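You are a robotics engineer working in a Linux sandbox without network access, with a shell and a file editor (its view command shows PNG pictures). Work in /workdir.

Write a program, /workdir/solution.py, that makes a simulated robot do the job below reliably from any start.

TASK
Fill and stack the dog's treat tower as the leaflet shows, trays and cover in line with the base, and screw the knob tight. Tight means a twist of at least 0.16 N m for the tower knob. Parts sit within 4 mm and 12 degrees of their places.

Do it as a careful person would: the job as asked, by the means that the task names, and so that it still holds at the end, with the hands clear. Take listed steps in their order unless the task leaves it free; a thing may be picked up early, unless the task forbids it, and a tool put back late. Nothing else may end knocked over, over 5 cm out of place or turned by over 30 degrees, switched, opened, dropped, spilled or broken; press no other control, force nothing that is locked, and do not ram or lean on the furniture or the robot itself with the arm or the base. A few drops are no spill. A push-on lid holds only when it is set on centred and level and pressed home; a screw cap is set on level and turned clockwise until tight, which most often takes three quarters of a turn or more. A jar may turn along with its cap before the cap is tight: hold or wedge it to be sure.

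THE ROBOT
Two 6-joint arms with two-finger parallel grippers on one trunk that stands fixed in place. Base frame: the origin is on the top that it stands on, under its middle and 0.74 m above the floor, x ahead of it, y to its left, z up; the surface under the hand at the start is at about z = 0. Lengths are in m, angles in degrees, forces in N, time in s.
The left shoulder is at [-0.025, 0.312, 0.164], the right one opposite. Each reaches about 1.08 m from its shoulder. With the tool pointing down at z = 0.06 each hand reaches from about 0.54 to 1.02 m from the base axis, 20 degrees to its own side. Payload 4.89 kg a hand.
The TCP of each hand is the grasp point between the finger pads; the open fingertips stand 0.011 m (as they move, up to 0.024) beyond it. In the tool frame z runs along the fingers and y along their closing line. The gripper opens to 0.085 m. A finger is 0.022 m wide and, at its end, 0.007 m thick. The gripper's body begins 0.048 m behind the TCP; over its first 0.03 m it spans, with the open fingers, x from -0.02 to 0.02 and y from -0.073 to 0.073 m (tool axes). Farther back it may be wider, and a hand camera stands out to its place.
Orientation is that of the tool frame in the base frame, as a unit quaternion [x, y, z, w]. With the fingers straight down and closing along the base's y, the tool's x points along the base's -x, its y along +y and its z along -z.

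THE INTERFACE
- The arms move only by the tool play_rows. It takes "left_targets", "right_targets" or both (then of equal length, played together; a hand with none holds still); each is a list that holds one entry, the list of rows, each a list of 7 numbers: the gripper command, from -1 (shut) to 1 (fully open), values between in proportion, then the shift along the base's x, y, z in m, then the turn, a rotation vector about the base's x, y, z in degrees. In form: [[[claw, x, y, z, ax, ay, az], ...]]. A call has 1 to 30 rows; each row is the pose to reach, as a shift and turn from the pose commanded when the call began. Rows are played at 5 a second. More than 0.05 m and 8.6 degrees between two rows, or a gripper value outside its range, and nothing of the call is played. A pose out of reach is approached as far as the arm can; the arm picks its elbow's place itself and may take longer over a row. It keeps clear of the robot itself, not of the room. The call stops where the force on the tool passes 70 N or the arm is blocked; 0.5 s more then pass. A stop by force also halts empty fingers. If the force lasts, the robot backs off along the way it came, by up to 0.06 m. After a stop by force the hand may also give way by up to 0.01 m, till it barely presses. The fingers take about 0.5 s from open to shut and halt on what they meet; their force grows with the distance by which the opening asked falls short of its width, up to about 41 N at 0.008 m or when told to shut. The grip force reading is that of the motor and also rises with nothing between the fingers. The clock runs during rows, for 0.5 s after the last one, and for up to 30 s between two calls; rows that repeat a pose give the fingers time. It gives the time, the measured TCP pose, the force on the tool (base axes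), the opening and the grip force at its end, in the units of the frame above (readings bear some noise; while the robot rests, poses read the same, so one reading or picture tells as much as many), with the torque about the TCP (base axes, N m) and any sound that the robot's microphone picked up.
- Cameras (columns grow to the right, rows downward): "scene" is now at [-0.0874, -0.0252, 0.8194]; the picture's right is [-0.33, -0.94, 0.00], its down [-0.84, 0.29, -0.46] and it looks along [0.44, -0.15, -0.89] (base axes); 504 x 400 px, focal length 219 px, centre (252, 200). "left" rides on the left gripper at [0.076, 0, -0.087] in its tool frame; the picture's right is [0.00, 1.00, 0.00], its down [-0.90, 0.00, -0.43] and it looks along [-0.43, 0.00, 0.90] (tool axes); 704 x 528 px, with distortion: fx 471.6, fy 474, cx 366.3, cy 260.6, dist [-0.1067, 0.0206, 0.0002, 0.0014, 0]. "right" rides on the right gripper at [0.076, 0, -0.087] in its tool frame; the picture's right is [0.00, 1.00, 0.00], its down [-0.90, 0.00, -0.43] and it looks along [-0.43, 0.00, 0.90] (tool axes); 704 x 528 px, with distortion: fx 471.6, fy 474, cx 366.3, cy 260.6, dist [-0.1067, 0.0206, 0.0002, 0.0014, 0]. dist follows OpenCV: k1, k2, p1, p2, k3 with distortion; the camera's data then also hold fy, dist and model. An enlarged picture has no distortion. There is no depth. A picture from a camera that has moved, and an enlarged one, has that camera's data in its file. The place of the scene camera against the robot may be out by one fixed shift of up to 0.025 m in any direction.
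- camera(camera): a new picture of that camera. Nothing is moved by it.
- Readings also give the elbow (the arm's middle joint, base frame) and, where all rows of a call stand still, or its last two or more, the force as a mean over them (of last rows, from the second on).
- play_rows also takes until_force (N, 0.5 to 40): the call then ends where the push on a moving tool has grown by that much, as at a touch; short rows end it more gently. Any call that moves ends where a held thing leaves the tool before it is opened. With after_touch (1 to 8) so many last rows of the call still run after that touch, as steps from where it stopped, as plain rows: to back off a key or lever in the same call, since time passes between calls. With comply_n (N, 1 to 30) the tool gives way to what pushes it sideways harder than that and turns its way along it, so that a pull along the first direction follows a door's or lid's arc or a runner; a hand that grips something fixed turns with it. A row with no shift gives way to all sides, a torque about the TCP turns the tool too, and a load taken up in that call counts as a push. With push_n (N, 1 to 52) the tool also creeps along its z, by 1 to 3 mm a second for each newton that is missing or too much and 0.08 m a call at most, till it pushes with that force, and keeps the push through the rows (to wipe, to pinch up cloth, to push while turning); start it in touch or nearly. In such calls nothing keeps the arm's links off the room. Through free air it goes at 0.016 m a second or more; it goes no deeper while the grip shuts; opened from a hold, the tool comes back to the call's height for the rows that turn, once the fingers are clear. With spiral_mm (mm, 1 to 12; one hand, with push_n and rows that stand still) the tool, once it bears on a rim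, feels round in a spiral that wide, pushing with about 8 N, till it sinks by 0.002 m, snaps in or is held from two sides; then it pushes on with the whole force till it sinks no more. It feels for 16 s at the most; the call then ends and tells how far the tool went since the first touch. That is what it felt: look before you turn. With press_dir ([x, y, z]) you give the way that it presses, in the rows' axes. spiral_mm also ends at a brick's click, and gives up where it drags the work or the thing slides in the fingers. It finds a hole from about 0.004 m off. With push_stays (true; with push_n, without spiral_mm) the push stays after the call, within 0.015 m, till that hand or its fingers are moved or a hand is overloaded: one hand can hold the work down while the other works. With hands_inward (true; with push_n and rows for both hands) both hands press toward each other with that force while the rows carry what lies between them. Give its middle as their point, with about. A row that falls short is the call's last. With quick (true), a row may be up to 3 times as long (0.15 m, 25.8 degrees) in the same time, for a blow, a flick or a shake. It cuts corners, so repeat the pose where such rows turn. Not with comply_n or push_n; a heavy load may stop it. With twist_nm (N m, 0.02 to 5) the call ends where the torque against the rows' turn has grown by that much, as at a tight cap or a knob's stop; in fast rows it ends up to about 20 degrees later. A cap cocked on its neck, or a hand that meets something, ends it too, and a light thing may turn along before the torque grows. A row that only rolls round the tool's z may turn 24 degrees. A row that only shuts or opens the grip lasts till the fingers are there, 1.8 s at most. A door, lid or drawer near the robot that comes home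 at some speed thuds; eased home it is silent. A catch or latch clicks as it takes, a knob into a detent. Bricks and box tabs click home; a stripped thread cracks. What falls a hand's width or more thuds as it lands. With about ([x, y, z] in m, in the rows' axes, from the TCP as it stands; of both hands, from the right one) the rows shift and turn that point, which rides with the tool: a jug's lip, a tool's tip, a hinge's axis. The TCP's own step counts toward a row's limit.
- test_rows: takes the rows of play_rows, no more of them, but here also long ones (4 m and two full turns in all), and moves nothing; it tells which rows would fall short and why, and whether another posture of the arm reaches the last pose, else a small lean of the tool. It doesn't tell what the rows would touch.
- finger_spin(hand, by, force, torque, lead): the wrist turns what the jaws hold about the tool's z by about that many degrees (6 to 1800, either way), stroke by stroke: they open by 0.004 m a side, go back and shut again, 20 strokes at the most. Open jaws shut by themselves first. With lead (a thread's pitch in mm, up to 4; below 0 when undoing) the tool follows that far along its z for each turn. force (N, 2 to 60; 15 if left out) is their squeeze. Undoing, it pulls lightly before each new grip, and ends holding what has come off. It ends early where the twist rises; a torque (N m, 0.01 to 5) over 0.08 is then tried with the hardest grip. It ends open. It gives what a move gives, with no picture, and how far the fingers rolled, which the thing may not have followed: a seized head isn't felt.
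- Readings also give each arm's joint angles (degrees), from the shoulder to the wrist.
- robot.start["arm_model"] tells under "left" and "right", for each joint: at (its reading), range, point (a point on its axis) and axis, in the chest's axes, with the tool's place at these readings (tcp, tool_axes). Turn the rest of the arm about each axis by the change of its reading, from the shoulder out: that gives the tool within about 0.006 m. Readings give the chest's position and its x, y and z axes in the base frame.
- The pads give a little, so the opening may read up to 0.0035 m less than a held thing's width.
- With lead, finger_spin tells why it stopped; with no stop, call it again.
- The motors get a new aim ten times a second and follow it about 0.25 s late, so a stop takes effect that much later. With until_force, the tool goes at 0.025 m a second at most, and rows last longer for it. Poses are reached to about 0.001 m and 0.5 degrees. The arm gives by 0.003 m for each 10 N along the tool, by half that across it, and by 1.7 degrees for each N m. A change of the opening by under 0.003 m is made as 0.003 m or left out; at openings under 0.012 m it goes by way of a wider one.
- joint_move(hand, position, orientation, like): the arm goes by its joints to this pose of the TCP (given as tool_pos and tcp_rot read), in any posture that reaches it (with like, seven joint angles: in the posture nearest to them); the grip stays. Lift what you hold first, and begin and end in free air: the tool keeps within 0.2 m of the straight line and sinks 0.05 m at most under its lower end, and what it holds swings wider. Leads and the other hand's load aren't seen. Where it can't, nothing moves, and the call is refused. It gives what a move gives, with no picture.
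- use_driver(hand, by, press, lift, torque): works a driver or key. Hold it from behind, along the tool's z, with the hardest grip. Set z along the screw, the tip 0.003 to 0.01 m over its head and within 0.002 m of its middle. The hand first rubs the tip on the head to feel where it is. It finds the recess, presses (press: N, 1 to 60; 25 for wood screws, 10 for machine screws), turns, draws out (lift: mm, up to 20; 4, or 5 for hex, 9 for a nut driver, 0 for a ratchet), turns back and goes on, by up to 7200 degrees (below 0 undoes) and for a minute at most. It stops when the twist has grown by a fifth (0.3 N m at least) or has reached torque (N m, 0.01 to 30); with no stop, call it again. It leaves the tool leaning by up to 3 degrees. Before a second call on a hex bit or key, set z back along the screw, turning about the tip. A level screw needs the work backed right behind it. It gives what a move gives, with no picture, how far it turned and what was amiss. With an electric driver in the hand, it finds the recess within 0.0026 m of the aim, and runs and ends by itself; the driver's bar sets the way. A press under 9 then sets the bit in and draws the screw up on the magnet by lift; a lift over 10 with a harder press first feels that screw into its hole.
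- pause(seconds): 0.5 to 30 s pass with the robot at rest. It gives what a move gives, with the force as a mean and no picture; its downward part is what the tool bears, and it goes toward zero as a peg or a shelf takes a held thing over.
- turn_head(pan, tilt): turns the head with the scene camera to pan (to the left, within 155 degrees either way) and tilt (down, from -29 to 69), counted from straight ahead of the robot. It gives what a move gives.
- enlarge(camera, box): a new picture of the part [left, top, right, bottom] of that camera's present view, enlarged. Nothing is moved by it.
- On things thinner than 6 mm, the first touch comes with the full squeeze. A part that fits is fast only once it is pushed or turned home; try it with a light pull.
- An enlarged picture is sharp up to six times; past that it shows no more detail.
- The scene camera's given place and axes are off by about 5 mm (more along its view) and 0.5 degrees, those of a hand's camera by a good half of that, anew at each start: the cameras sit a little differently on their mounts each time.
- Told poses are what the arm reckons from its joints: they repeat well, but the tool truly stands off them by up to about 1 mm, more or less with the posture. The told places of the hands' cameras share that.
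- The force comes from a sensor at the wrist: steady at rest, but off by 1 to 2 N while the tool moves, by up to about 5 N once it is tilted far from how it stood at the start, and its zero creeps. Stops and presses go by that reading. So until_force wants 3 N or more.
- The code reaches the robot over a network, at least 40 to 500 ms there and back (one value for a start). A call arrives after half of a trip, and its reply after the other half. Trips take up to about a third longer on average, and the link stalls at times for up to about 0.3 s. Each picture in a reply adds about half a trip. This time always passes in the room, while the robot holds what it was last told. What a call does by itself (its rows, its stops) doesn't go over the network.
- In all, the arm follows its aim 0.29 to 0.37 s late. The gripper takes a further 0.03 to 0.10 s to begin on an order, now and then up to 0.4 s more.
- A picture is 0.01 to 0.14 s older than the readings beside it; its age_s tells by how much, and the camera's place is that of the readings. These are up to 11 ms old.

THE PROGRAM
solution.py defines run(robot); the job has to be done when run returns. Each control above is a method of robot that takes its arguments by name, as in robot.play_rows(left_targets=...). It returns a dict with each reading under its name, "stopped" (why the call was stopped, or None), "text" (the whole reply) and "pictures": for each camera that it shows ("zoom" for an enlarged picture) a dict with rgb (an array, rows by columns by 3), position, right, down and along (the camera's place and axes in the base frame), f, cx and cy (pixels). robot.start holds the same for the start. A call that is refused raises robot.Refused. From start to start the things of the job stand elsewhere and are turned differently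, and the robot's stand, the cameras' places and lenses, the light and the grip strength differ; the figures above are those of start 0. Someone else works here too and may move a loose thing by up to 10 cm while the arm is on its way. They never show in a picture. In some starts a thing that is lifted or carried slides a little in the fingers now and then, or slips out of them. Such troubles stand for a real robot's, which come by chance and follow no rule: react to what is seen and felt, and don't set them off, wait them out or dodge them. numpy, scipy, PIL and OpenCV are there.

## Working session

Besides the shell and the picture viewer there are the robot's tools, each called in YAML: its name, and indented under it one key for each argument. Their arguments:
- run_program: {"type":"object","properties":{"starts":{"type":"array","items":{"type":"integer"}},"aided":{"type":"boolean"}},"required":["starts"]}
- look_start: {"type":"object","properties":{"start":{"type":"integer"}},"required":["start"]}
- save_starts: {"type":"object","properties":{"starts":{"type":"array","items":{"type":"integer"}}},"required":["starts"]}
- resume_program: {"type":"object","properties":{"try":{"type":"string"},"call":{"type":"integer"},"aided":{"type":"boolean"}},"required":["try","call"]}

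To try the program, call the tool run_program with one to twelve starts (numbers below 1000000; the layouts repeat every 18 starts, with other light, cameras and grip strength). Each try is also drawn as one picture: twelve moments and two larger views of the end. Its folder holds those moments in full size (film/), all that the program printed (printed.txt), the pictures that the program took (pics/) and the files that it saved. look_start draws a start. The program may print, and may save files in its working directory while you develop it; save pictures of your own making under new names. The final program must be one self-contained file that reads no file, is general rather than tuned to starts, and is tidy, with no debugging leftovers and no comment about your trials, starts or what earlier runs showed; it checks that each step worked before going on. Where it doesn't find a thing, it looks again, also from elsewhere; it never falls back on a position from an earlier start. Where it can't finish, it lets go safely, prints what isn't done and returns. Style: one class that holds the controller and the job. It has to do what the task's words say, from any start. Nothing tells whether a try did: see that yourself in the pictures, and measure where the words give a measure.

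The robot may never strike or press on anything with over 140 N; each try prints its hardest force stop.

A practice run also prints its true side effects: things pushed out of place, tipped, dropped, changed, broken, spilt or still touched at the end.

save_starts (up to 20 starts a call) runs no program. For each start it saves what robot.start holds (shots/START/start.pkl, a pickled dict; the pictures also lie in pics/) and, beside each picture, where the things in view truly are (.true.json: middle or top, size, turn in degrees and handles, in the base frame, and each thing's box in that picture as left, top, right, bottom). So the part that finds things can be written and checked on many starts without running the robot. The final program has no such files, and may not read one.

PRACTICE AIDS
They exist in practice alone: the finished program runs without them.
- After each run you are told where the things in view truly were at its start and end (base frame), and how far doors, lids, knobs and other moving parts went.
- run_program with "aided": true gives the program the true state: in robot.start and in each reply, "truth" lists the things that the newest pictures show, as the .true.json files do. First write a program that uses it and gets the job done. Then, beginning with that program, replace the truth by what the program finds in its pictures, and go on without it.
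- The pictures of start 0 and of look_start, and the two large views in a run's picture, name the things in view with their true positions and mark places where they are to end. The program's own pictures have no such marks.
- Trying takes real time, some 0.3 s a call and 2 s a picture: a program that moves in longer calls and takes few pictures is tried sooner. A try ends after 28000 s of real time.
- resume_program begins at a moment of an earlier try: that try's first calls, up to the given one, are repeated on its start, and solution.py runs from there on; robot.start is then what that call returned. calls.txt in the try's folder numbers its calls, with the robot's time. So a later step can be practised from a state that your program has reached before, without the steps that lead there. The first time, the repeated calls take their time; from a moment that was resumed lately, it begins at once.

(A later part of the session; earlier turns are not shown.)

```bash
cd /workdir && cat src/2_move.py src/3_see.py
```

```text
    # ---------------------------------------------------------------- moving

    def told(self, hand):
        """The tool's pose as the arm reckons it."""
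        pose = np.eye(4)
        pose[:3, :3] = Rotation.from_quat(self.state[f"{hand}_tcp_rot"]).as_matrix()
        pose[:3, 3] = self.state[f"{hand}_tool_pos"]
        return pose

    def tool(self, hand):
        return self.bent(hand, self.told(hand)[None], self.wrist_error[hand])[0]

    def width(self, hand):
        return self.state[f"{hand}_width"]

    def span(self, hand):
        """The widest that a hand's fingers will be on its next move."""
        return max(self.opening[hand], self.width(hand))

    def play(self, hand, tools, **options):
        """Plays the tool poses as rows. Returns why the robot stopped, or None."""
        claw = 2 * self.opening[hand] / FULL_OPENING - 1
        origin = self.told(hand)
        for first in range(0, len(tools), 30):
            chunk = self.bent(hand, np.array(tools[first:first + 30]), -self.wrist_error[hand])
            turns = Rotation.from_matrix(chunk[:, :3, :3] @ origin[:3, :3].T).as_rotvec(degrees=True)
            jumps = np.flatnonzero(np.linalg.norm(turns, axis=1) > 170)
            if len(jumps):
                cut = first + jumps[0]
                return self.play(hand, tools[first:cut], **options) or self.play(hand, tools[cut:], **options)
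            rows = np.c_[np.full(len(chunk), claw), chunk[:, :3, 3] - origin[:3, 3], turns]
            self.state = self.robot.play_rows(**{f"{hand}_targets": [rows.tolist()]}, **options)
            if self.state["stopped"]:
                return self.state["stopped"]
            origin = chunk[-1]
            if np.linalg.norm(self.told(hand)[:3, 3] - origin[:3, 3]) > 0.005:
                return "out of reach"
        return None

    @staticmethod
    def eased(length, step):
        """Shares of a way, one for each row, that begin and end gently and keep the rows under a step."""
        count = int(np.ceil(length / step)) + 2
        speeds = np.minimum(np.minimum(np.arange(count) + 0.5, np.arange(count)[::-1] + 0.5) / 2, 1)
        return np.cumsum(speeds) / speeds.sum()

    def line(self, start, goal, shares):
        turn = Rotation.from_matrix(goal[:3, :3] @ start[:3, :3].T).as_rotvec()
        tools = np.tile(start, (len(shares), 1, 1))
        tools[:, :3, :3] = Rotation.from_rotvec(np.outer(shares, turn)).as_matrix() @ start[:3, :3]
        tools[:, :3, 3] += np.outer(shares, goal[:3, 3] - start[:3, 3])
        return tools

    def slide(self, hand, goal, step=0.02, **options):
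        """A straight move. Returns why the robot stopped, or None."""
        start = self.tool(hand)
        turn = np.degrees(Rotation.from_matrix(goal[:3, :3] @ start[:3, :3].T).magnitude())
        length = max(np.linalg.norm(goal[:3, 3] - start[:3, 3]), turn * step / 6)
        return self.play(hand, self.line(start, goal, self.eased(length, step)), **options)

    def travel(self, hand, goal):
        """Brings the tool to a pose by a clear way."""
        way = self.route(hand, self.tool(hand), goal, self.span(hand), self.held)
        if way is None:
            raise self.Trouble(f"the {hand} hand has no clear way")
        step = 0.035 if self.held is None else 0.025
        polar = [a + np.outer(self.eased(self.polar_length(a, b), step), b - a) for a, b in zip(way, way[1:])]
        stopped = self.play(hand, self.from_polar(hand, np.concatenate(polar)))
        if stopped:
            raise self.Trouble(f"the {hand} hand didn't get there ({stopped})")

    def grip(self, hand, opening):
        """Moves the fingers alone and returns the width that they reach."""
        self.opening[hand] = opening
        self.play(hand, [self.tool(hand)] * 3)
        return self.width(hand)

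    def park(self, hand):
        if np.linalg.norm(self.tool(hand)[:3, 3] - self.park_pose(hand)[:3, 3]) > 0.01:
            self.travel(hand, self.park_pose(hand))
        self.rest[hand] = self.park_pose(hand)

    def park_both(self):
        for hand in (self.hand, self.other(self.hand)):
            self.park(hand)

    def use(self, hand):
        """Gets the other arm out of a hand's way."""
        self.park(self.other(hand))
        self.hand = hand

    def lower(self, hand, goal, force, gently=0.005):
        """Goes straight to a pose, the last stretch slowly, and ends at a touch. Returns the way that is left."""
        start = self.tool(hand)
        length = np.linalg.norm(goal[:3, 3] - start[:3, 3])
        left = np.r_[np.arange(0, gently, 0.001), np.arange(gently, length, 0.0035)]
        stopped = self.play(hand, self.line(start, goal, 1 - left[left < length][::-1] / length), until_force=force)
        self.note("lower", (stopped or "")[:18], (self.tool(hand)[:3, 3] - goal[:3, 3]) * 1e3, self.state[f"{hand}_contact_force"])
        return self.tool(hand)[2, 3] - goal[2, 3]

    # ---------------------------------------------------------------- seeing

    @staticmethod
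    def outline(kind):
        """Points on a part's edges, with their outward normals and the radius to which the edge is rounded.

        An edge with facing 1 shows only from in front of its wall, and one with -1 only from behind it."""
        def oval(x, y, a, b, step):
            angles = np.linspace(0, 2 * np.pi, max(10, int(np.pi * (a + b) / step)), endpoint=False)
            normals = np.c_[np.cos(angles) / a, np.sin(angles) / b]
            return np.c_[x + a * np.cos(angles), y + b * np.sin(angles), normals / np.linalg.norm(normals, axis=1)[:, None]]

        def oblong(x, a, b, step, corner):
            us, vs = (np.linspace(corner - half, half - corner, int(2 * half / step)) for half in (a, b))
            return np.array([(x + u, side * b, 0, side) for u in us for side in (-1, 1)]
                            + [(x + side * a, v, side, 0) for v in vs for side in (-1, 1)])

        def bone(x, y, radius, waist, step):
            centres = np.array([(i * x, j * y) for i in (-1, 1) for j in (-1, 1)])
            lobes = np.concatenate([oval(*centre, radius, radius, step) for centre in centres])
            rim = np.concatenate([oblong(0, x, waist, step, 0), lobes[np.any(np.abs(lobes[:, :2]) > (x, waist), 1)]])
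            return rim[np.linalg.norm(rim[:, None, :2] - centres, axis=2).min(1) > radius - 1e-6]

        top = SIZE[kind][2]
        if kind == "base":
            plate = oblong(0, 0.1145, 0.0546, 0.006, 0.003)
            marks = [(0, 0.045, 0.0054, 0.005)] + [(i * x, y, 0.0023, 0.003) for i in (-1, 1)
                                                   for x, y in ((0.003, 0.0344), (0.008, 0.0393))]
            paws = np.concatenate([oval(x, j * y, a, b, 0.0015) for x, y, a, b in marks for j in (-1, 1)])
            loops = [(plate, top - 0.006, 0.005, -1), (plate, 0.006, 0.005, 1), (paws, top + 0.0007, 0, 0)]
        else:
            holes = [oval(0, 0, 0.0106, 0.0106, 0.003)]
            if kind == "treat":
                rim, holes, top = bone(0.016, 0.005, 0.0068, 0.0073, 0.0015), [], 0.0153
            elif kind == "upright treat":
                rim, holes, top = oblong(0, 0.0225, 0.0078, 0.0015, 0.001), [], 0.021
            elif kind == "washer":
                rim = oval(0, 0, 0.0188, 0.0188, 0.002)
            elif kind == "knob":
                angles = np.radians(np.arange(0, 360, 5))
                wave = (0.0196 + 0.0012 * np.cos(8 * angles)) * np.exp(1j * angles)
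                normals = np.exp(1j * np.angle(np.roll(wave, -1) - np.roll(wave, 1))) * -1j
                rim, holes, top = np.c_[wave.real, wave.imag, normals.real, normals.imag], [], 0.0248
            else:
                rim = bone(0.085, 0.012, 0.017, 0.0225, 0.003)
                if kind == "tray":
                    holes += [oblong(i * POCKET_X, 0.027, 0.0165, 0.003, 0.003) for i in (-1, 1)]
            foot = oval(0, 0, 0.017, 0.017, 0.003) if kind == "knob" else rim[::2]
            chamfer = 0.0012 if kind == "washer" else 0
            loops = [(rim, top, 0, 0), (foot, 0, 0, 1)] + [(hole, top - chamfer, 0, 0) for hole in holes]
        table = np.concatenate([np.c_[loop[:, :2], [z] * len(loop), loop[:, 2:], [(0, rounding, facing)] * len(loop)]
                                for loop, z, rounding, facing in loops])
        return SimpleNamespace(points=table[:, :3], normals=table[:, 3:6], rounding=table[:, 6], facing=table[:, 7])

    def view(self, picture, camera):
        """A picture with its camera's corrected pose, its colour gradients, and boxes for what of the robot stands in it."""
        told = np.eye(4)
        told[:3, :3] = Rotation.from_matrix(np.c_[picture["right"], picture["down"], picture["along"]]).as_matrix()
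        told[:3, 3] = picture["position"]
        tone = cv2.GaussianBlur(np.log(picture["rgb"].astype(np.float32) + 24), (0, 0), 0.8)
        gradient = [cv2.Sobel(tone, cv2.CV_32F, i, 1 - i, scale=0.125) for i in (1, 0)]
        pose, own = self.pose(*self.scene_shift) @ told, []
        if camera in SIDE:
            pose = self.tool(camera) @ np.linalg.inv(self.told(camera)) @ told @ self.mount[camera]
            shoulder = self.pose(*self.foot[camera], self.joints(camera, self.tool(camera)[None]).heading[0])
            own += [self.box(shoulder, 0.12, 0.12, 0, 0.225), self.box(shoulder @ self.pose(y=SIDE[camera] * 0.13), 0.12, 0.15, 0.105, 0.225)]
            half = self.width(camera) / 2
            tip = np.interp(2 * half, *FINGERTIP)
            for side in (-1, 1):
                own += [self.box(self.tool(camera) @ self.pose(y=side * (half + aside)), length, thickness, tip - back, tip - front)
                            for aside, length, thickness, back, front in ((0.004, 0.024, 0.011, 0.045, -0.001),
                                                                          (0.016, 0.034, 0.036, 0.09, 0.036))]
        return SimpleNamespace(
            rgb=picture["rgb"], tone=tone, gradient=gradient, noise=np.median(np.linalg.norm(gradient[0][::4, ::4], axis=2)),
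            told=told, pose=pose, own=own,
            matrix=np.array([[picture["f"], 0, picture["cx"]], [0, picture.get("fy", picture["f"]), picture["cy"]]]),
            dist=picture.get("dist", np.zeros(5)))

    def look(self, camera):
        return self.view(self.robot.camera(camera=camera)["pictures"][camera], camera)

    @staticmethod
    def project(view, points, camera=None):
        camera = view.pose if camera is None else camera
        local = (points - camera[:3, 3]) @ camera[:3, :3]
        x, y = np.moveaxis(np.clip(local[..., :2] / np.maximum(local[..., 2:], 1e-3), -1.5, 1.5), -1, 0)
        k1, k2, p1, p2, k3 = view.dist
        r = x * x + y * y
        gain = 1 + r * (k1 + r * (k2 + r * k3))
        bent = [x * gain + 2 * p1 * x * y + p2 * (r + 2 * x * x), y * gain + p1 * (r + 2 * y * y) + 2 * p2 * x * y]
        return np.stack(bent, -1) @ view.matrix[:, :2] + view.matrix[:, 2]

    @staticmethod
    def sample(image, pixels):
        return cv2.remap(image, pixels.astype(np.float32), None, cv2.INTER_LINEAR, borderMode=cv2.BORDER_REPLICATE)

    def in_sight(self, view, points, blockers=()):
        """Which points lie in the picture, with neither the robot nor one of the boxes in front of them."""
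        pixels = self.project(view, points)
        seen = np.all((pixels > 3) & (pixels < np.array(view.rgb.shape[1::-1]) - 4), -1)
        for middle, half in (*view.own, *blockers):
            eye = (view.pose[:3, 3] - middle[:3, 3]) @ middle[:3, :3]
            rays = (points - view.pose[:3, 3]) @ middle[:3, :3] + 1e-12
            near, far = (-np.sign(rays) * half - eye) / rays, (np.sign(rays) * half - eye) / rays
            seen &= (near.max(-1) < 0) | (near.max(-1) > np.minimum(far.min(-1), 0.995))
        return seen

    def match_edges(self, view, kind, pose, reach, blockers):
        """For each visible point of a part's outline, the picture's edge across it within reach pixels."""
        outline = self.outlines[kind]
        rays = outline.points - self.apply(np.linalg.inv(pose), view.pose[None, :3, 3])
        tangents = np.cross([0, 0, 1], outline.normals)
        across = np.cross(rays, tangents)
        points = outline.points + across * (outline.rounding / np.linalg.norm(across, axis=1))[:, None]
        shown = outline.facing * np.sum(rays * outline.normals, 1) <= 0
        seen = shown & self.in_sight(view, self.apply(pose, points), blockers)
        if seen.sum() < 12:
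            return None
        pixels = self.project(view, self.apply(pose, points[seen]))
        along = self.project(view, self.apply(pose, points[seen] + 0.001 * tangents[seen])) - pixels
        normals = along[:, ::-1] * [1, -1] / np.linalg.norm(along, axis=1)[:, None]
        steps = np.arange(-reach - 0.5, reach + 0.51, 0.5)
        gx, gy = (self.sample(g, pixels[:, None] + steps[:, None] * normals[:, None]) for g in view.gradient)
        nx, ny = normals.T[:, :, None, None]
        strength = np.linalg.norm(gx * nx + gy * ny, axis=2)
        sharp = (strength - 1.5 * np.linalg.norm(gx * ny - gy * nx, axis=2))[:, 1:-1] / view.noise
        before, middle, after = strength[:, :-2], strength[:, 1:-1], strength[:, 2:]
        peaks = (middle > before) & (middle >= after) & (sharp > 1.2)
        merit = peaks * np.clip(sharp, 0, 25) ** 0.5 * np.exp(-0.5 * (steps[1:-1] / (0.6 * reach)) ** 2)
        best = np.arange(len(pixels)), merit.argmax(1)
        curve = np.minimum(before[best] - 2 * middle[best] + after[best], -1e-9)
        offsets = steps[1:-1][best[1]] + 0.25 * np.clip((before[best] - after[best]) / curve, -1, 1)
        weights = peaks[best] * np.clip(sharp[best] / 6, 0, 1) * np.where(outline.facing[seen] > 0, 0.3, 1)
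        return SimpleNamespace(view=view, points=points[seen], normals=normals, targets=pixels + offsets[:, None] * normals,
                               weights=weights, main=outline.facing[seen] <= 0, share=seen.sum() / shown.sum())

    def edge_errors(self, edges, pose, camera=None):
        return np.sum((self.project(edges.view, self.apply(pose, edges.points), camera) - edges.targets) * edges.normals, 1)

    def fit(self, views, kind, guess, reach=0.003, freedom=LYING, blockers=()):
        """Fits a part's outline to the pictures, from a guess that is within about reach metres.

        freedom tells how far, in metres and radians, the part may be off the guess along and about its axes.
        The result has the pose, the share of the outline in sight and the share of that which matches; or it is None."""
        pixel = np.linalg.norm(guess[:3, 3] - views[0].pose[:3, 3]) / views[0].matrix[0, 0]
        freedom, shares = np.array(freedom), np.zeros(7)
        fine = max(1.5, 0.0008 / pixel)

        def misfit(shares):
            pose = guess @ self.nudge(shares[:6] * freedom)
            return np.concatenate([self.edge_errors(edges, pose) for edges in matches]) + shares[6] * SWELL / pixel

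        for span in np.geomspace(max(reach / pixel, fine), fine, 5):
            pose = guess @ self.nudge(shares[:6] * freedom)
            matches = [edges for view in views if (edges := self.match_edges(view, kind, pose, np.ceil(2 * span) / 2, blockers))]
            if not matches:
                return None
            weights = np.concatenate([edges.weights for edges in matches])
            for scale in (0.6 * span, 0.35 * span):
                errors, *nearby = (misfit(shares + step) for step in np.r_[np.zeros((1, 7)), 0.01 * np.eye(7)])
                slopes = (np.array(nearby) - errors) / 0.01
                weighted = slopes * weights / (1 + (errors / scale) ** 2) / (4 * scale**2)
                shares -= np.linalg.solve(weighted @ slopes.T + np.eye(7), weighted @ errors + shares)
        main = np.concatenate([edges.main for edges in matches])
        hits = (np.abs(misfit(shares)) < 0.7 * fine) * np.minimum(2 * weights, 1)
        return SimpleNamespace(kind=kind, pose=guess @ self.nudge(shares[:6] * freedom), points=matches[0].points,
                               score=hits[main].sum() / max(main.sum(), 12), share=sum(edges.share for edges in matches) / len(views))

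    def edge_field(self, view, plane, cell, blockers):
        """The picture's edges over a level grid of points, as vectors at twice the angle of their normals."""
        blur = 0.4 * cell * view.matrix[0, 0] / np.linalg.norm(view.pose[:3, 3] - plane.mean((0, 1)))
        flat = self.sample(cv2.GaussianBlur(view.tone, (0, 0), blur), self.project(view, plane))
        gx, gy = (cv2.Sobel(flat, cv2.CV_32F, i, 1 - i, scale=0.125) for i in (1, 0))
        field = np.sum((gx + 1j * gy) ** 2, 2)
        field *= self.in_sight(view, plane, blockers) / (np.abs(field) + 0.035**2)
        return cv2.GaussianBlur(np.dstack([field.real, field.imag]).astype(np.float32), (0, 0), 0.6)

    def search(self, views, kind, centre, radius, freedom=LYING, blockers=(), rise=0.0, pitch=0.0):
        """The parts of a kind that lie within a square about a point of their underside, or up to rise higher."""
        outline, large = self.outlines[kind], SIZE[kind][0] > 0.1
        cell, layer = 0.0025 if large else 0.002 if rise else 0.0012, 0.005
        points = self.apply(self.pose(pitch=pitch), (outline.points + outline.normals * outline.rounding[:, None])[outline.facing <= 0])
        normals = outline.normals[outline.facing <= 0] @ [1, 1j, 0]
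        layers = np.round((points[:, 2].max() - points[:, 2]) / layer).astype(int)
        margin = int(np.linalg.norm(points[:, :2], axis=1).max() / cell) + 3
        xs = np.arange(-int(radius / cell) - margin, int(radius / cell) + margin + 1) * cell
        heights = np.arange(int(rise / layer), -layers.max() - 1, -1) * layer
        planes = (np.stack(np.broadcast_arrays(xs, xs[:, None], z + points[:, 2].max()), -1) + centre for z in heights)
        fields = [sum(self.edge_field(view, plane, cell, blockers) for view in views) / len(views) for plane in planes]

        best, guesses = -np.inf, 0
        turns = list(product(np.arange(0, 360 if pitch else SYMMETRY[kind], 3 if large else 7.5), range(int(rise / layer) + 1)))
        for index, (yaw, level) in enumerate(turns):
            turn = np.exp(1j * np.radians(yaw))
            cells = np.round(points @ [1, 1j, 0] * turn / cell) + margin * (1 + 1j)
            stencils = np.zeros((layers.max() + 1, 2 * margin + 1, 2 * margin + 1), np.complex64)
            np.add.at(stencils, (layers, cells.imag.astype(int), cells.real.astype(int)), (normals * turn) ** 2 / len(points))
            scores = sum(cv2.matchTemplate(field, np.dstack([stencil.real, stencil.imag]), cv2.TM_CCORR)
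                         for field, stencil in zip(fields[level:], stencils))
            best, guesses = np.maximum(best, scores), np.where(scores > best, index, guesses)
        found = []
        for _ in range(6 if large else 14):
            row, column = np.unravel_index(best.argmax(), best.shape)
            if best[row, column] < 0.13:
                break
            cv2.circle(best, (int(column), int(row)), int(0.02 / cell), 0, -1)
            yaw, level = turns[guesses[row, column]]
            guess = self.pose(*np.add(centre, [xs[column + margin], xs[row + margin], heights[level]]), yaw, pitch)
            part = self.fit(views, kind, guess, 1.6 * cell, freedom, blockers)
            if part is not None and part.score > (0.35 if kind == "base" else GOOD_FIT) and part.share > 0.4:
                found.append(part)
        return found

    def colours(self, view, part, blockers):
        """How unlike a part is to each colour that parts of its size have. Hue counts most, as gloss leaves it alone."""
        def traits(rgb):
            red, green, blue = rgb
            tint = np.array([red - green, (red + green - 2 * blue) / np.sqrt(3)])
            strength = np.linalg.norm(tint) + 0.12 * max(rgb)
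            return np.array([*tint / (strength + 0.1 * max(rgb)), 0.2 * np.log(strength + 4), 0.2 * np.log(max(rgb) + 8)])

        spots = {"base": ((0.02, 0.05), (0.06, 0.05), (0.1, 0.05)), "treat": ((0.015, 0.005), (0.005, 0.002)),
                 "upright treat": ((0.015, 0.003),), "washer": ((0.011, 0.011),), "knob": ((0.007, 0.007),)}.get(part.kind, ((0.093, 0.012), (0.02, 0.014)))
        points = self.apply(part.pose, [(i * x, j * y, SIZE[part.kind][2]) for x, y in spots for i in (-1, 1) for j in (-1, 1)])
        seen = self.in_sight(view, points, blockers)
        choices = {colour: rgb for (kind, colour), rgb in COLOURS.items() if SIZE[kind][0] == SIZE[part.kind][0]}
        if not seen.any():
            return dict.fromkeys(choices, 0.45)
        pixels = self.project(view, points[seen])[:, None] + list(product((-1, 0, 1), repeat=2))
        shown = traits(np.median(self.sample(view.rgb, pixels), (0, 1)))
        trust = 0.6 if part.kind in ("base", "washer") else 1  # Grey and white take on the light's colour.
        return {colour: trust * np.linalg.norm(shown - traits(rgb)) for colour, rgb in choices.items()}
```

```bash
cd /workdir && cat src/4_find.py
```

```text
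    # ---------------------------------------------------------------- finding things

    def map_room(self, view):
        """Finds the table's edges and the leaflet, in a picture that shows the whole table."""
        cell = 0.005
        xs, ys = np.arange(-0.3, 1.2, cell), np.arange(-1.2, 1.2, cell)
        plane = np.stack(np.broadcast_arrays(xs[:, None], ys, 0.0), -1)
        tone = self.sample(view.tone, self.project(view, plane))
        hue = tone - tone.mean(2, keepdims=True)
        usual = np.median(hue[(xs > 0.15) & (xs < 0.5)][:, np.abs(ys) < 0.3], (0, 1))
        bare = np.linalg.norm(hue - usual, axis=2) < 0.3 * np.linalg.norm(usual)
        bare &= self.in_sight(view, plane)
        for axis, (places, shares) in enumerate(((xs, bare[:, np.abs(ys) < 0.5].mean(1)),
                                                 (ys, bare[(xs > 0.25) & (xs < 0.7)].mean(0)))):
            total, middle = np.cumsum(shares - 0.25), np.searchsorted(places, (0.3, 0.0)[axis])
            self.table[:, axis] = places[total[:middle].argmin()], places[middle + total[middle:].argmax()]

        half = SIZE["leaflet"][0] / 2
        grid = np.stack(np.meshgrid(*[np.arange(-0.28, 0.281, cell)] * 2, indexing="ij"), -1)
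        best = 0.5
        for yaw in range(-135, -44, 2):
            along, back = np.moveaxis(grid @ self.pose(yaw=yaw)[:2, :2], -1, 0)
            card = (np.abs(along) < half) & (back > 0) & (back < 0.04)
            front = (np.abs(along) < half) & (back < 0) & (back > -0.03)
            sides = (np.abs(np.abs(along) - half - 0.035) < 0.025) & (back > 0) & (back < 0.04)
            stencil = (front / front.sum() + sides / sides.sum()) / 2 - card / card.sum()
            scores = cv2.filter2D(bare.astype(np.float32), -1, stencil)
            i, j = np.unravel_index(scores.argmax(), scores.shape)
            if scores[i, j] > best:
                best, self.leaflet = scores[i, j], self.pose(xs[i], ys[j], 0, yaw)

    def scene_tiles(self):
        """Enlarged pictures of the table, each with the middle of the square that it shows."""
        whole = self.look("scene")
        self.map_room(whole)
        tiles = []
        for x in np.arange(0.1, self.table[1, 0], 0.26):
            for y in np.linspace(self.table[0, 1] + 0.15, self.table[1, 1] - 0.15, 5):
                corners = self.project(whole, np.array([(x + i, y + j, 0) for i in (-0.19, 0.19) for j in (-0.21, 0.21)]))
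                box = np.clip([corners.min(0), corners.max(0)], 0, whole.rgb.shape[1::-1]).astype(int)
                if np.all(box[1] - box[0] > 30):
                    picture = self.robot.enlarge(camera="scene", box=box.ravel().tolist())["pictures"]["zoom"]
                    tiles.append((self.view(picture, "scene"), np.array([x, y, 0])))
        return tiles

    def gather(self, tiles, kinds, freedom=LYING):
        """The parts of these kinds that lie on the table in the pictures, each once and the surest first."""
        seen, parts = [], []
        for (view, centre), kind in product(tiles, kinds):
            blockers = self.fixed_boxes() + ([] if kind == "base" else self.tower_boxes())
            for part in self.search([view], kind, centre, 0.15, freedom, blockers):
                unlike = self.colours(view, part, blockers)
                part.colour = min(unlike, key=unlike.get)
                if (kind, part.colour) in COLOURS and unlike[part.colour] < 0.4:
                    seen.append(part)
        for part in sorted(seen, key=lambda part: -part.score * part.share**0.3):
            on_table = np.all((self.table[0] < part.pose[:2, 3]) & (part.pose[:2, 3] < self.table[1]))
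            if on_table and not any(self.overlap(part, other) for other in parts):
                parts.append(part)
        return parts

    def overlap(self, a, b):
        """Whether the middle of one part lies within the other."""
        return any(np.all(np.abs((np.linalg.inv(one.pose) @ two.pose)[:2, 3]) < np.array(SIZE[one.kind][:2]) * 0.45)
                   for one, two in ((a, b), (b, a)))

    def survey(self):
        """Finds the base and the loose parts with the scene camera."""
        self.park_both()
        tiles = self.scene_tiles()
        for base in self.gather(tiles, ["base"])[:1]:
            if self.distance("base", self.like(base, self.base), self.base) > 0.008:
                self.base = self.like(base, self.base)
        self.loose = []
        for part in self.gather(tiles, GRIPS):
            mirage = any(self.apart(part.pose, other.pose) < 0.008 for other in self.among(self.absent, part))
            if not mirage and len(self.among(self.loose, part)) < len(self.among(self.todo, part)):
                self.loose.append(part)
            self.note("  loose", part.kind, part.colour, round(part.score, 2), round(part.share, 2), any(part is p for p in self.loose), part=(part.kind, part.pose))

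    @staticmethod
    def among(things, like):
        """Those of the things that have the same kind and colour."""
        return [thing for thing in things if (thing.kind, thing.colour) == (like.kind, like.colour)]

    def hover(self, hand, point):
        """The handiest pose from which a hand looks down on a point from over the post's height; or None."""
        now = self.to_polar(hand, self.tool(hand))
        tools = [self.pose(*point[:2], max(point[2] + 0.12, POST_TOP + 0.06), yaw) @ DOWN for yaw in range(0, 360, 30)]
        tools = [tool for tool in tools if self.clearance(hand, tool[None], FULL_OPENING, boxes=self.tower_boxes()) > 0.014]
        return min(tools, key=lambda tool: self.polar_length(now, self.to_polar(hand, tool)), default=None)

    def look_down(self, point):
        """A hand camera's picture of a point."""
        for hand in (self.hand, self.other(self.hand)):
            tool = self.hover(hand, point)
            if tool is not None:
                self.use(hand)
                self.opening[hand] = FULL_OPENING
                self.travel(hand, tool)
                return self.look(hand)
        raise self.Trouble("neither hand gets over the place")

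    def sweep(self, kind, colour, near, freedom=LYING):
        """Searches the table with the hand cameras, outward from a pose. Returns the part's pose."""
        xs, ys = (np.linspace(low + 0.1, high - 0.1, int((high - low) / 0.2) + 1) for low, high in self.table.T)
        for place in sorted([near] + [self.pose(x, y) for x, y in product(xs, ys)], key=lambda place: self.apart(place, near)):
            try:
                view = self.look_down([*place[:2, 3], 0.15])
            except self.Trouble:
                continue
            pose = self.spot(view, kind, colour, self.pose(*place[:2, 3]), 0.15, self.tower_boxes(), freedom)
            if pose is not None:
                return pose
        raise self.Trouble(f"the {colour} {kind} is nowhere in sight")

    def like(self, part, pose):
        """Of the poses in which a part looks the same, the one that is turned most like the given one."""
        turn = self.yaw(pose) - self.yaw(part.pose)
        return part.pose @ self.pose(yaw=turn - self.wrap(turn, SYMMETRY[part.kind]))

    def suits(self, view, part, colour, blockers=()):
        unlike = self.colours(view, part, blockers)
        return unlike[colour] < min(0.35, *unlike.values()) + 0.2

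    def spot(self, view, kind, colour, pose, radius, blockers=(), freedom=LYING):
        """The pose of the part of that kind and colour that lies nearest to a pose, and at its height; or None."""
        parts = self.search([view], kind, pose[:3, 3], radius, freedom, blockers)
        near = self.fit([view], kind, pose, 0.003, freedom, blockers)
        if near is not None and near.score > FAIR_FIT:
            parts.append(near)
        best = max((part for part in parts if self.suits(view, part, colour, blockers)), default=None,
                   key=lambda part: part.score - 3 * self.distance(kind, self.like(part, pose), pose))
        return best and self.like(best, pose)

    def distance(self, kind, a, b):
        """How far a part's outline goes, at the most, from one pose to another."""
        points = self.outlines[kind].points
        return np.linalg.norm(self.apply(a, points) - self.apply(b, points), axis=1).max()

    def calibrate(self, hand):
        """Finds how a hand's camera sits on its mount and how its wrist is off, from pictures of the base from all round."""
        self.use(hand)
        facing = self.joints(hand, (self.raised(self.base, 0.2) @ DOWN)[None]).heading[0]
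        stands = ((0.0, 0, 0.22), (0.0, 25, 0.21), (-0.09, -10, 0.12))
        sights = []
        for index, yaw in enumerate(np.linspace(-140, 140, 8)):
            back, lean, height = stands[index % 3]
            tool = self.pose(*self.base[:3, 3], facing + yaw) @ self.pose(x=back, pitch=lean) @ self.pose(z=height) @ DOWN
            if self.clearance(hand, tool[None], FULL_OPENING, boxes=self.tower_boxes()) < 0.015:
                continue
            self.travel(hand, tool)
            view = self.look(hand)
            base = self.spot(view, "base", "grey", self.base, 0.12, self.tower_boxes()[2:], ROUGH)
            if base is None:
                continue
            if self.apart(base, self.base) > 0.02:
                raise self.Trouble("the base is not where it was seen")
            self.base = self.level(base)
            sights.append((self.match_edges(view, "base", base, 2.5, self.tower_boxes()[2:]), self.told(hand)))
        if len(sights) < 4:
            raise self.Trouble(f"the {hand} camera has too few pictures of the base")

        def base_pose(x):
            return self.base @ self.nudge([x[8], x[9], 0, 0, 0, x[10]])

        def errors(x):
            rows = [x[:3] / 0.002, x[3:8] / 0.0035]
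            for edges, tool in sights:
                camera = self.bent(hand, tool[None], x[6:8])[0] @ np.linalg.inv(tool) @ edges.view.told @ self.nudge(x)
                rows.append(self.edge_errors(edges, base_pose(x), camera) * edges.weights * edges.main)
            return np.concatenate(rows)

        result = least_squares(errors, np.zeros(11), loss="soft_l1", f_scale=0.4, x_scale=0.001)
        self.note("calib", hand, len(sights), result.x[:3] * 1e3, np.degrees(result.x[3:8]), np.percentile(np.abs(result.fun), 80))
        if np.percentile(np.abs(result.fun), 80) > 1.5:
            raise self.Trouble(f"the {hand} camera's pictures of the base don't agree")
        self.mount[hand], self.wrist_error[hand], self.base = self.nudge(result.x), result.x[6:8], base_pose(result.x)

    def get_bearings(self):
        """Finds the base and the parts, and takes the error out of all three cameras."""
        self.park_both()
        self.base, self.scene_shift = None, np.zeros(3)
        tiles = self.scene_tiles()
        parts = self.gather(tiles, ("base", "tray", "cover"), ROUGH)
        height = np.median([part.pose[2, 3] for part in parts] or [0])
        eye = tiles[0][0].pose[:3, 3]
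        places = [eye + (part.pose[:3, 3] - eye) * (eye[2] - height) / (eye[2] - part.pose[2, 3])
                  for part in parts if part.kind == "base"]
        guess = self.pose(*places[0][:2]) if places else self.pose(*self.table.mean(0))
        self.base = self.level(self.sweep("base", "grey", guess, ROUGH))
        for hand in (self.hand, self.other(self.hand)):
            self.calibrate(hand)
        measured = self.base
        self.scene_shift = measured[:3, 3] - places[0] if places else np.array([0, 0, -height])
        self.note("scene", self.scene_shift * 1e3)
        self.survey()
        if self.base is not measured or np.linalg.norm(self.scene_shift) > 0.045:
            raise self.Trouble("the base has been moved")
```

```bash
cd /workdir && cat src/5_handle.py
```

```text
    # ---------------------------------------------------------------- handling parts

    def grasp(self, grip, lean=0.0):
        """The tool's pose in a part's frame: turned about the part's middle, shifted along the pads, and leaning."""
        height, width, shift, turn, _ = grip
        corner = 0.011 * np.sin(np.radians(lean))
        tips = self.pose(yaw=turn) @ self.pose(x=shift - corner, z=max(height, 0.002 + abs(corner)), pitch=lean)
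        return tips @ self.pose(z=np.interp(width, *FINGERTIP)) @ DOWN

    def lowest(self, tool, opening):
        """The height of the fingertips' lowest corner."""
        corners = product((-0.011, 0.011), (-opening / 2 - 0.007, opening / 2 + 0.007), [np.interp(opening, *FINGERTIP)])
        return self.apply(tool, list(corners))[:, 2].min()

    def rises(self, tool, heights):
        return np.array([self.raised(tool, height) for height in heights])

    def descent(self, place, load):
        """Tool poses on a load's way down to its place, from over the post."""
        drop = POCKET_DEPTH - GRIPS["treat"][0][0] if load.kind == "treat" else 0
        return self.rises(place @ np.linalg.inv(load.pose), np.linspace(POST_TOP + 0.015 - place[2, 3], drop, 5))

    def room_at_post(self, hand, place, load):
        return self.clearance(hand, self.descent(place, load), load.width + 0.01, boxes=self.tower_boxes()[2:])

    def plans(self, part, target, failed):
        """The ways to take a part to a place: by which hand, how gripped, and which way round."""
        kind, aside = part.kind, bool(target[2, 3] < 0.01)
        grips = GRIPS[kind] + SPARE_GRIPS.get(kind, []) * aside
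        turns = [self.pose(yaw=yaw) for yaw in range(0, 360, max(SYMMETRY[kind], 15))]
        around = [box for box in self.loose_boxes(part) if self.apart(box[0], part.pose) < 0.3]
        around += self.tower_boxes()[2 * (self.apart(part.pose, self.base) < 0.01):]
        plans = []
        for hand, grip, lean in product(SIDE, grips, range(-32, 49, 8)):
            _, width, offset, askew, greatest_lean = grip
            if abs(lean) > greatest_lean:
                continue
            grasp = self.grasp(grip, lean)
            load = SimpleNamespace(kind=kind, pose=np.linalg.inv(grasp), width=width)
            takes, puts = [], []
            for place in (target @ turn for turn in turns):
                room = self.room_at_post(hand, place, load)
                if room > 0.004:
                    puts.append((100 * min(room, 0.016), place, self.to_polar(hand, self.descent(place, load)[0])))
            for turn, gap in product(turns if puts else (), (0.024, 0.014, 0.008)):
                tools = self.rises(part.pose @ turn @ grasp, (0, 0.015, 0.03))
                room = min(self.clearance(hand, tools, width + gap, boxes=around), self.clearance(hand, tools, width, load) + 0.01, 0.02)
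                room -= 0.004 * sum(plan.hand == hand and np.allclose(plan.source @ plan.grasp, tools[0], atol=0.2) for plan in failed)
                if room > (-0.004 if aside else 0.004) and self.lowest(tools[0], width) > 0.001:
                    takes.append((100 * room + 50 * gap, part.pose @ turn, self.to_polar(hand, tools[-1]), gap))
            for (ease, source, here, gap), (room, place, there) in product(takes, puts):
                merit = (ease + room - 0.01 * (abs(lean) + np.hypot(*here[4:])) - 4 * abs(offset) - 2 * offset
                         - 0.3 * self.polar_length(here, there) - 0.2 * (hand != self.hand) - 0.5 * here[1])
                plans.append(SimpleNamespace(merit=merit, part=part, hand=hand, grasp=grasp, load=load, opening=width + gap,
                                             source=source, target=place, info=(hand, offset, lean, ease / 100 - gap / 2, room / 100, askew)))
        return plans

    def loose_boxes(self, but):
        return [self.part_box(part.kind, part.pose) for part in self.loose if part is not but]

    def free_place(self, part):
        """A place on the table near a part, where it lies clear of everything and both hands reach it."""
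        boxes = self.fixed_boxes() + self.tower_boxes() + self.loose_boxes(part)

        def merit(place):
            points = self.apply(place, self.outlines[part.kind].points[::4])
            room = min(self.outside(points, box).min() for box in boxes)
            reaches = np.linalg.norm(points[:, None] - list(self.foot.values()), axis=2)
            room = min(room, reaches.min() - 0.22, 0.85 - reaches.max(), self.apart(place, self.base) - 0.15, 0.05)
            return room - 0.05 * self.apart(place, part.pose)

        xs, ys = (np.arange(low + 0.2, high - 0.2, 0.03) for low, high in self.table.T)
        return max((self.pose(x, y, 0, yaw) for x, y, yaw in product(xs, ys, (0, 90))), key=merit)

    def headroom(self, hand, tool, heights, opening, load):
        """The first of these heights over a tool pose at which there is room, or else the last; as a pose."""
        poses = self.rises(tool, heights)
        return next((pose for pose in poses if self.clearance(hand, pose[None], opening, load, self.tower_boxes()) > 0.012), poses[-1])

    def lifted(self, hand, tool, load):
        """How far a tool goes straight up with its load: a little from the table, and from the tower over the post."""
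        part = tool @ load.pose
        if self.outside(part[None, :3, 3], self.box(self.base, *SIZE["base"][:2], 0, POST_TOP))[0] == 0:
            return self.raised(tool, max(POST_TOP + 0.015 - part[2, 3], 0))
        return self.headroom(hand, tool, (0.045, 0.03), load.width, load)

    def choose(self, parts, target, failed):
        """The best plan for which there is a clear way from one of these like parts to a place; or None."""
        plans = [plan for part in parts for plan in self.plans(part, target, failed)]
        for plan in sorted(plans, key=lambda plan: -plan.merit)[:12]:
            lifted = self.lifted(plan.hand, plan.source @ plan.grasp, plan.load)
            if self.route(plan.hand, lifted, self.descent(plan.target, plan.load)[0], plan.opening, plan.load):
                self.note("plan", plan.part.colour, plan.part.kind, plan.info, target[:3, 3] * 1e3)
                failed.append(plan)
                return plan
        return None

    def approach(self, tool, heights):
        self.travel(self.hand, self.headroom(self.hand, tool, heights, self.span(self.hand), self.held))

    def take(self, plan):
        """Looks at a part from ever nearer, grips it and lifts it."""
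        hand, part, kind = plan.hand, plan.part, plan.part.kind
        self.use(hand)
        self.opening[hand] = plan.opening
        self.approach(plan.source @ plan.grasp, (0.11, 0.08, 0.05, 0.03))
        pose = plan.source
        for height in (SIZE[kind][2] - GRIPS[kind][0][0] + 0.012, 0, None):
            seen = self.spot(self.look(hand), kind, part.colour, pose, 0.03, self.tower_boxes()[2:])
            if seen is None:
                self.absent.append(part)
            if seen is None or self.distance(kind, seen, pose) > (0.015 if height else 0.003):
                raise self.Trouble(f"the {part.colour} {kind} is not where it was seen")
            self.note("seen", (np.linalg.inv(pose) @ seen)[:3, 3] * 1e3, self.yaw(np.linalg.inv(pose) @ seen), part=(kind, seen))
            pose = seen
            if height:
                self.slide(hand, self.raised(pose @ plan.grasp, height))
            elif height == 0 and self.lower(hand, pose @ plan.grasp, 6, 0.002) > 0.002:
                raise self.Trouble(f"the fingers met something at the {part.colour} {kind}")
        closed = self.grip(hand, 0.0)
        self.note("grip", closed * 1e3, self.state[f"{hand}_gripper_force"])
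        if not -0.005 < closed - plan.load.width < 0.004:
            raise self.Trouble(f"the fingers missed the {part.colour} {kind}")
        self.held = SimpleNamespace(kind=kind, colour=part.colour, pose=plan.load.pose, source=pose, width=closed)
        self.loose = [other for other in self.loose if other is not part]
        if self.slide(hand, self.lifted(hand, self.tool(hand), self.held), 0.012):
            raise self.Trouble(f"the {part.colour} {kind} didn't come up")

    def holding(self):
        return self.held is not None and self.width(self.hand) > self.held.width - 0.004

    def check_hold(self, view):
        """Measures how the held part sits in the fingers."""
        held, tool = self.held, self.tool(self.hand)
        pose, pads = tool @ held.pose, tool @ self.pose(z=0.015)
        best, score = None, 0.45
        for pitches, xs in (((0, -5, 5), (0,)), ((0, -7, 7, -15, 15, -25, 25), (0, -0.005, 0.005, -0.01, 0.01))):
            for pitch, x, z in product(pitches, xs, (0, -0.005, 0.005)):
                guess = pads @ self.pose(pitch=pitch) @ np.linalg.inv(pads) @ pose @ self.pose(x=x, z=z)
                fit = self.fit([view], held.kind, guess, 0.003, IN_HAND)
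                merit = fit.score - 0.1 * any((pitch, x, z)) - 10 * abs(x) - 4 * abs(z) - 0.002 * abs(pitch) if fit else 0
                if merit > score:
                    best, score = fit, merit
            if score > 0.62:
                break
        if not self.holding() or best is None:
            raise self.Trouble(f"the {held.colour} {held.kind} has slipped")
        before, now = (self.project(view, self.apply(where, best.points)) for where in (pose, best.pose))
        moved = np.linalg.norm(now - before, axis=1).mean()
        change = np.linalg.inv(pose) @ best.pose
        self.note("hold", round(score, 2), len(pitches), round(moved, 1), change[:3, 3] * 1e3, Rotation.from_matrix(change[:3, :3]).as_rotvec(degrees=True), part=(held.kind, best.pose))
        if moved > 6:
            held.pose = np.linalg.inv(tool) @ best.pose

    def load_boxes(self):
        return [self.part_box(self.held.kind, self.tool(self.hand) @ self.held.pose)] if self.held else []

    def sight_base(self, view, over):
        """Goes to where, near a pose over the tower, the camera sees most of the base, and measures the base."""
        hand, outline = self.hand, self.outlines["base"]

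        def merit(tool):
            if self.clearance(hand, tool[None], self.width(hand), self.held, self.tower_boxes()) < 0.012:
                return -1
            relative = self.tool(hand) @ np.linalg.inv(tool)
            blockers = [(relative @ middle, half) for middle, half in self.tower_boxes()[1:]] + self.load_boxes()
            seen = self.in_sight(view, self.apply(relative @ self.base, outline.points), blockers)
            return seen[outline.facing < 0].mean() + seen[outline.facing == 0].mean() - self.apart(tool, over)

        shifts = product(np.arange(-0.15, 0.16, 0.05), repeat=2)
        self.travel(hand, max((self.pose(x, y, 0.01) @ over for x, y in shifts), key=merit))
        self.measure_base(self.look(hand))

    def measure_base(self, view):
        base = self.spot(view, "base", "grey", self.base, 0.03, self.tower_boxes()[1:] + self.load_boxes())
        if base is None or self.apart(base, self.base) > 0.02:
            raise self.Trouble("the tower is not where it was seen")
        self.note("base", (np.linalg.inv(self.base) @ base)[:3, 3] * 1e3, self.yaw(np.linalg.inv(self.base) @ base), part=("base", base))
        self.base = self.level(base)

    def carry(self, plan):
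        """Brings the held part over its place. Returns the place, as newly measured."""
        hand, held, place = self.hand, self.held, np.linalg.inv(self.base) @ plan.target
        view = self.look(hand)
        self.check_hold(view)
        self.sight_base(view, self.descent(self.base @ place, held)[0])
        place = self.base @ place
        self.travel(hand, self.descent(place, held)[0])
        return place

    def line_up(self, place, height):
        """Holds the part at a height over its place, however it sits in the fingers by now. Returns the picture."""
        hand, held = self.hand, self.held
        for _ in range(3):
            before = held.pose
            if self.room_at_post(hand, place, held) < 0.002 or self.slide(hand, self.raised(place, height) @ np.linalg.inv(held.pose)):
                raise self.Trouble(f"the {held.colour} {held.kind} has turned in the fingers")
            view = self.look(hand)
            self.check_hold(view)
            if held.pose is before:
                break
        return view

    def let_go(self):
        """Opens the fingers and lifts them straight up; at the tower, over the post's height."""
        hand = self.hand
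        self.grip(hand, min(self.width(hand) + 0.014, FULL_OPENING))
        self.held = None
        tool = self.tool(hand)
        clear = POST_TOP + 0.07 if self.base is not None and self.apart(tool, self.base) < 0.16 else 0.09
        if tool[2, 3] < clear:
            self.slide(hand, self.raised(tool, clear - tool[2, 3]))

    def set_down(self, place):
        """Brings the held part to a place outside the tower, or back on to it, until it touches."""
        hand, held = self.hand, self.held
        tool = place @ np.linalg.inv(held.pose)
        if self.apart(self.tool(hand), tool) > 0.03:
            self.slide(hand, self.lifted(hand, self.tool(hand), held), 0.01)
            self.travel(hand, self.lifted(hand, tool, held))
        self.lower(hand, self.raised(tool, -0.002), 5)

    def thread(self, place):
        """Lowers the held part over the post and on to the stack.

        Where the part lands on the post's sloping shoulder, the hand gives way toward the middle and tries further on."""
        hand, held = self.hand, self.held
        self.line_up(place, POST_TOP + 0.008 - place[2, 3])
        drop = POST_SHOULDER - 0.008 - place[2, 3]
        aim = self.raised(place, drop) @ np.linalg.inv(held.pose)
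        for angle in 2.4 * np.arange(10):
            left = self.lower(hand, aim, 6, 0.01)
            if left < 0.002 or left > 0.013:
                break
            given = self.tool(hand)[:2, 3] - aim[:2, 3]
            aim = self.pose(*1.5 * given + 0.0006 * np.array([np.cos(angle), np.sin(angle)])) @ aim
            self.slide(hand, self.raised(aim, left + 0.003))
        seat = self.raised(self.tool(hand), aim[2, 3] - drop - 0.006 - self.tool(hand)[2, 3])
        if left >= 0.002 or not 0.0008 < self.lower(hand, seat, 8, 0.01) < 0.0105:
            raise self.Trouble(f"the {held.colour} {held.kind} didn't seat on the stack")

    def drop_in(self, place, tray):
        """Lowers the held treat into its pocket, as far as the fingers go."""
        hand, held = self.hand, self.held
        pocket = np.linalg.inv(self.base @ tray.place) @ place
        seen = self.placed(self.line_up(place, POCKET_DEPTH + 0.012), tray)
        if seen is None or not self.in_line(tray, seen):
            raise self.Trouble(f"the {tray.colour} tray is not as it was put")
        grasp = np.linalg.inv(held.pose)
        tool = seen @ pocket @ self.pose(x=np.copysign(DROP_SHIFT, -self.apply(grasp, [(0, 0, 0.024)])[0, 0])) @ grasp
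        tool = self.raised(tool, max(self.height + 0.001 - self.lowest(tool, held.width), 0))
        self.slide(hand, self.raised(tool, self.tool(hand)[2, 3] - tool[2, 3]))
        if self.lower(hand, tool, 4, 0.003) > 0.003:
            raise self.Trouble(f"the {held.colour} treat didn't go into its pocket")

    def spin(self, by):
        """Runs the knob down its thread, lightly. Returns whether it has met resistance."""
        self.state = self.robot.finger_spin(hand=self.hand, by=by, force=20, torque=0.08, lead=THREAD_PITCH_MM)
        self.note("spin", self.state["stopped"], self.state["fingers rolled"], self.tool(self.hand)[:3, 3] * 1e3)
        return bool(self.state["stopped"])

    def twist(self):
        """Turns the knob on in small steps with the hardest grip. Returns the greatest torque that it took.

        The turn is kept so short that the tower stays in line even if it should turn along."""
        hand, torques = self.hand, []
        slack = self.state[f"{hand}_ft_torque"][2]
        self.grip(hand, 0.0)
        start = self.tool(hand)
        for angle in range(2, KNOB_TWIST + 1, 2):
            self.play(hand, [start @ self.pose(yaw=angle)] * 2)
            torques.append(self.state[f"{hand}_ft_torque"][2] - slack)
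            if torques[-1] > KNOB_STOP:
                break
        self.note("twist", np.array(torques) * 100)
        return max(torques)

    def start_thread(self, place):
        """Sets the held knob on the post's tip and gives it its first turn."""
        self.line_up(place, POST_TOP + 0.008 - place[2, 3])
        if self.lower(self.hand, self.raised(place, 0.007) @ np.linalg.inv(self.held.pose), 4, 0.012) > 0.007:
            raise self.Trouble("the knob didn't take the thread")
        self.held = None
        self.spin(540)

    def reach_knob(self, seen):
        """Puts the open fingers round the knob on the post, where the wrist has room to twist."""
        hand = self.hand
        self.opening[hand] = SIZE["knob"][1] + 0.02

        def ease(tool):
            ends = np.array([tool, tool @ self.pose(yaw=KNOB_TWIST)])
            return min(self.clearance(hand, ends, self.opening[hand]), 0.02) - 1e-5 * abs(self.joints(hand, ends).roll[0])

        tool = max((seen @ self.pose(yaw=yaw) @ self.grasp(GRIPS["knob"][0]) for yaw in range(0, 360, 45)), key=ease)
        self.approach(tool, (0.045,))
        if self.lower(hand, tool, 6, 0.002) > 0.002:
            raise self.Trouble("the fingers met something at the knob")

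    def tighten(self, step, seen):
        """Screws the knob down on to the washer, and then tight."""
        met, torque = False, 0.0
        for _ in range(8):
            self.reach_knob(seen)
            if met and seen[2, 3] < step.place[2, 3] + 0.006:
                met, torque = False, self.twist()
            else:
                met = self.spin(900)
            self.let_go()
            seen = self.placed(self.look(self.hand), step)
            if seen is None:
                raise self.Trouble("the knob is not on the post")
            if torque > TIGHT:
                return
        raise self.Trouble("the knob is not screwed down tight")
```

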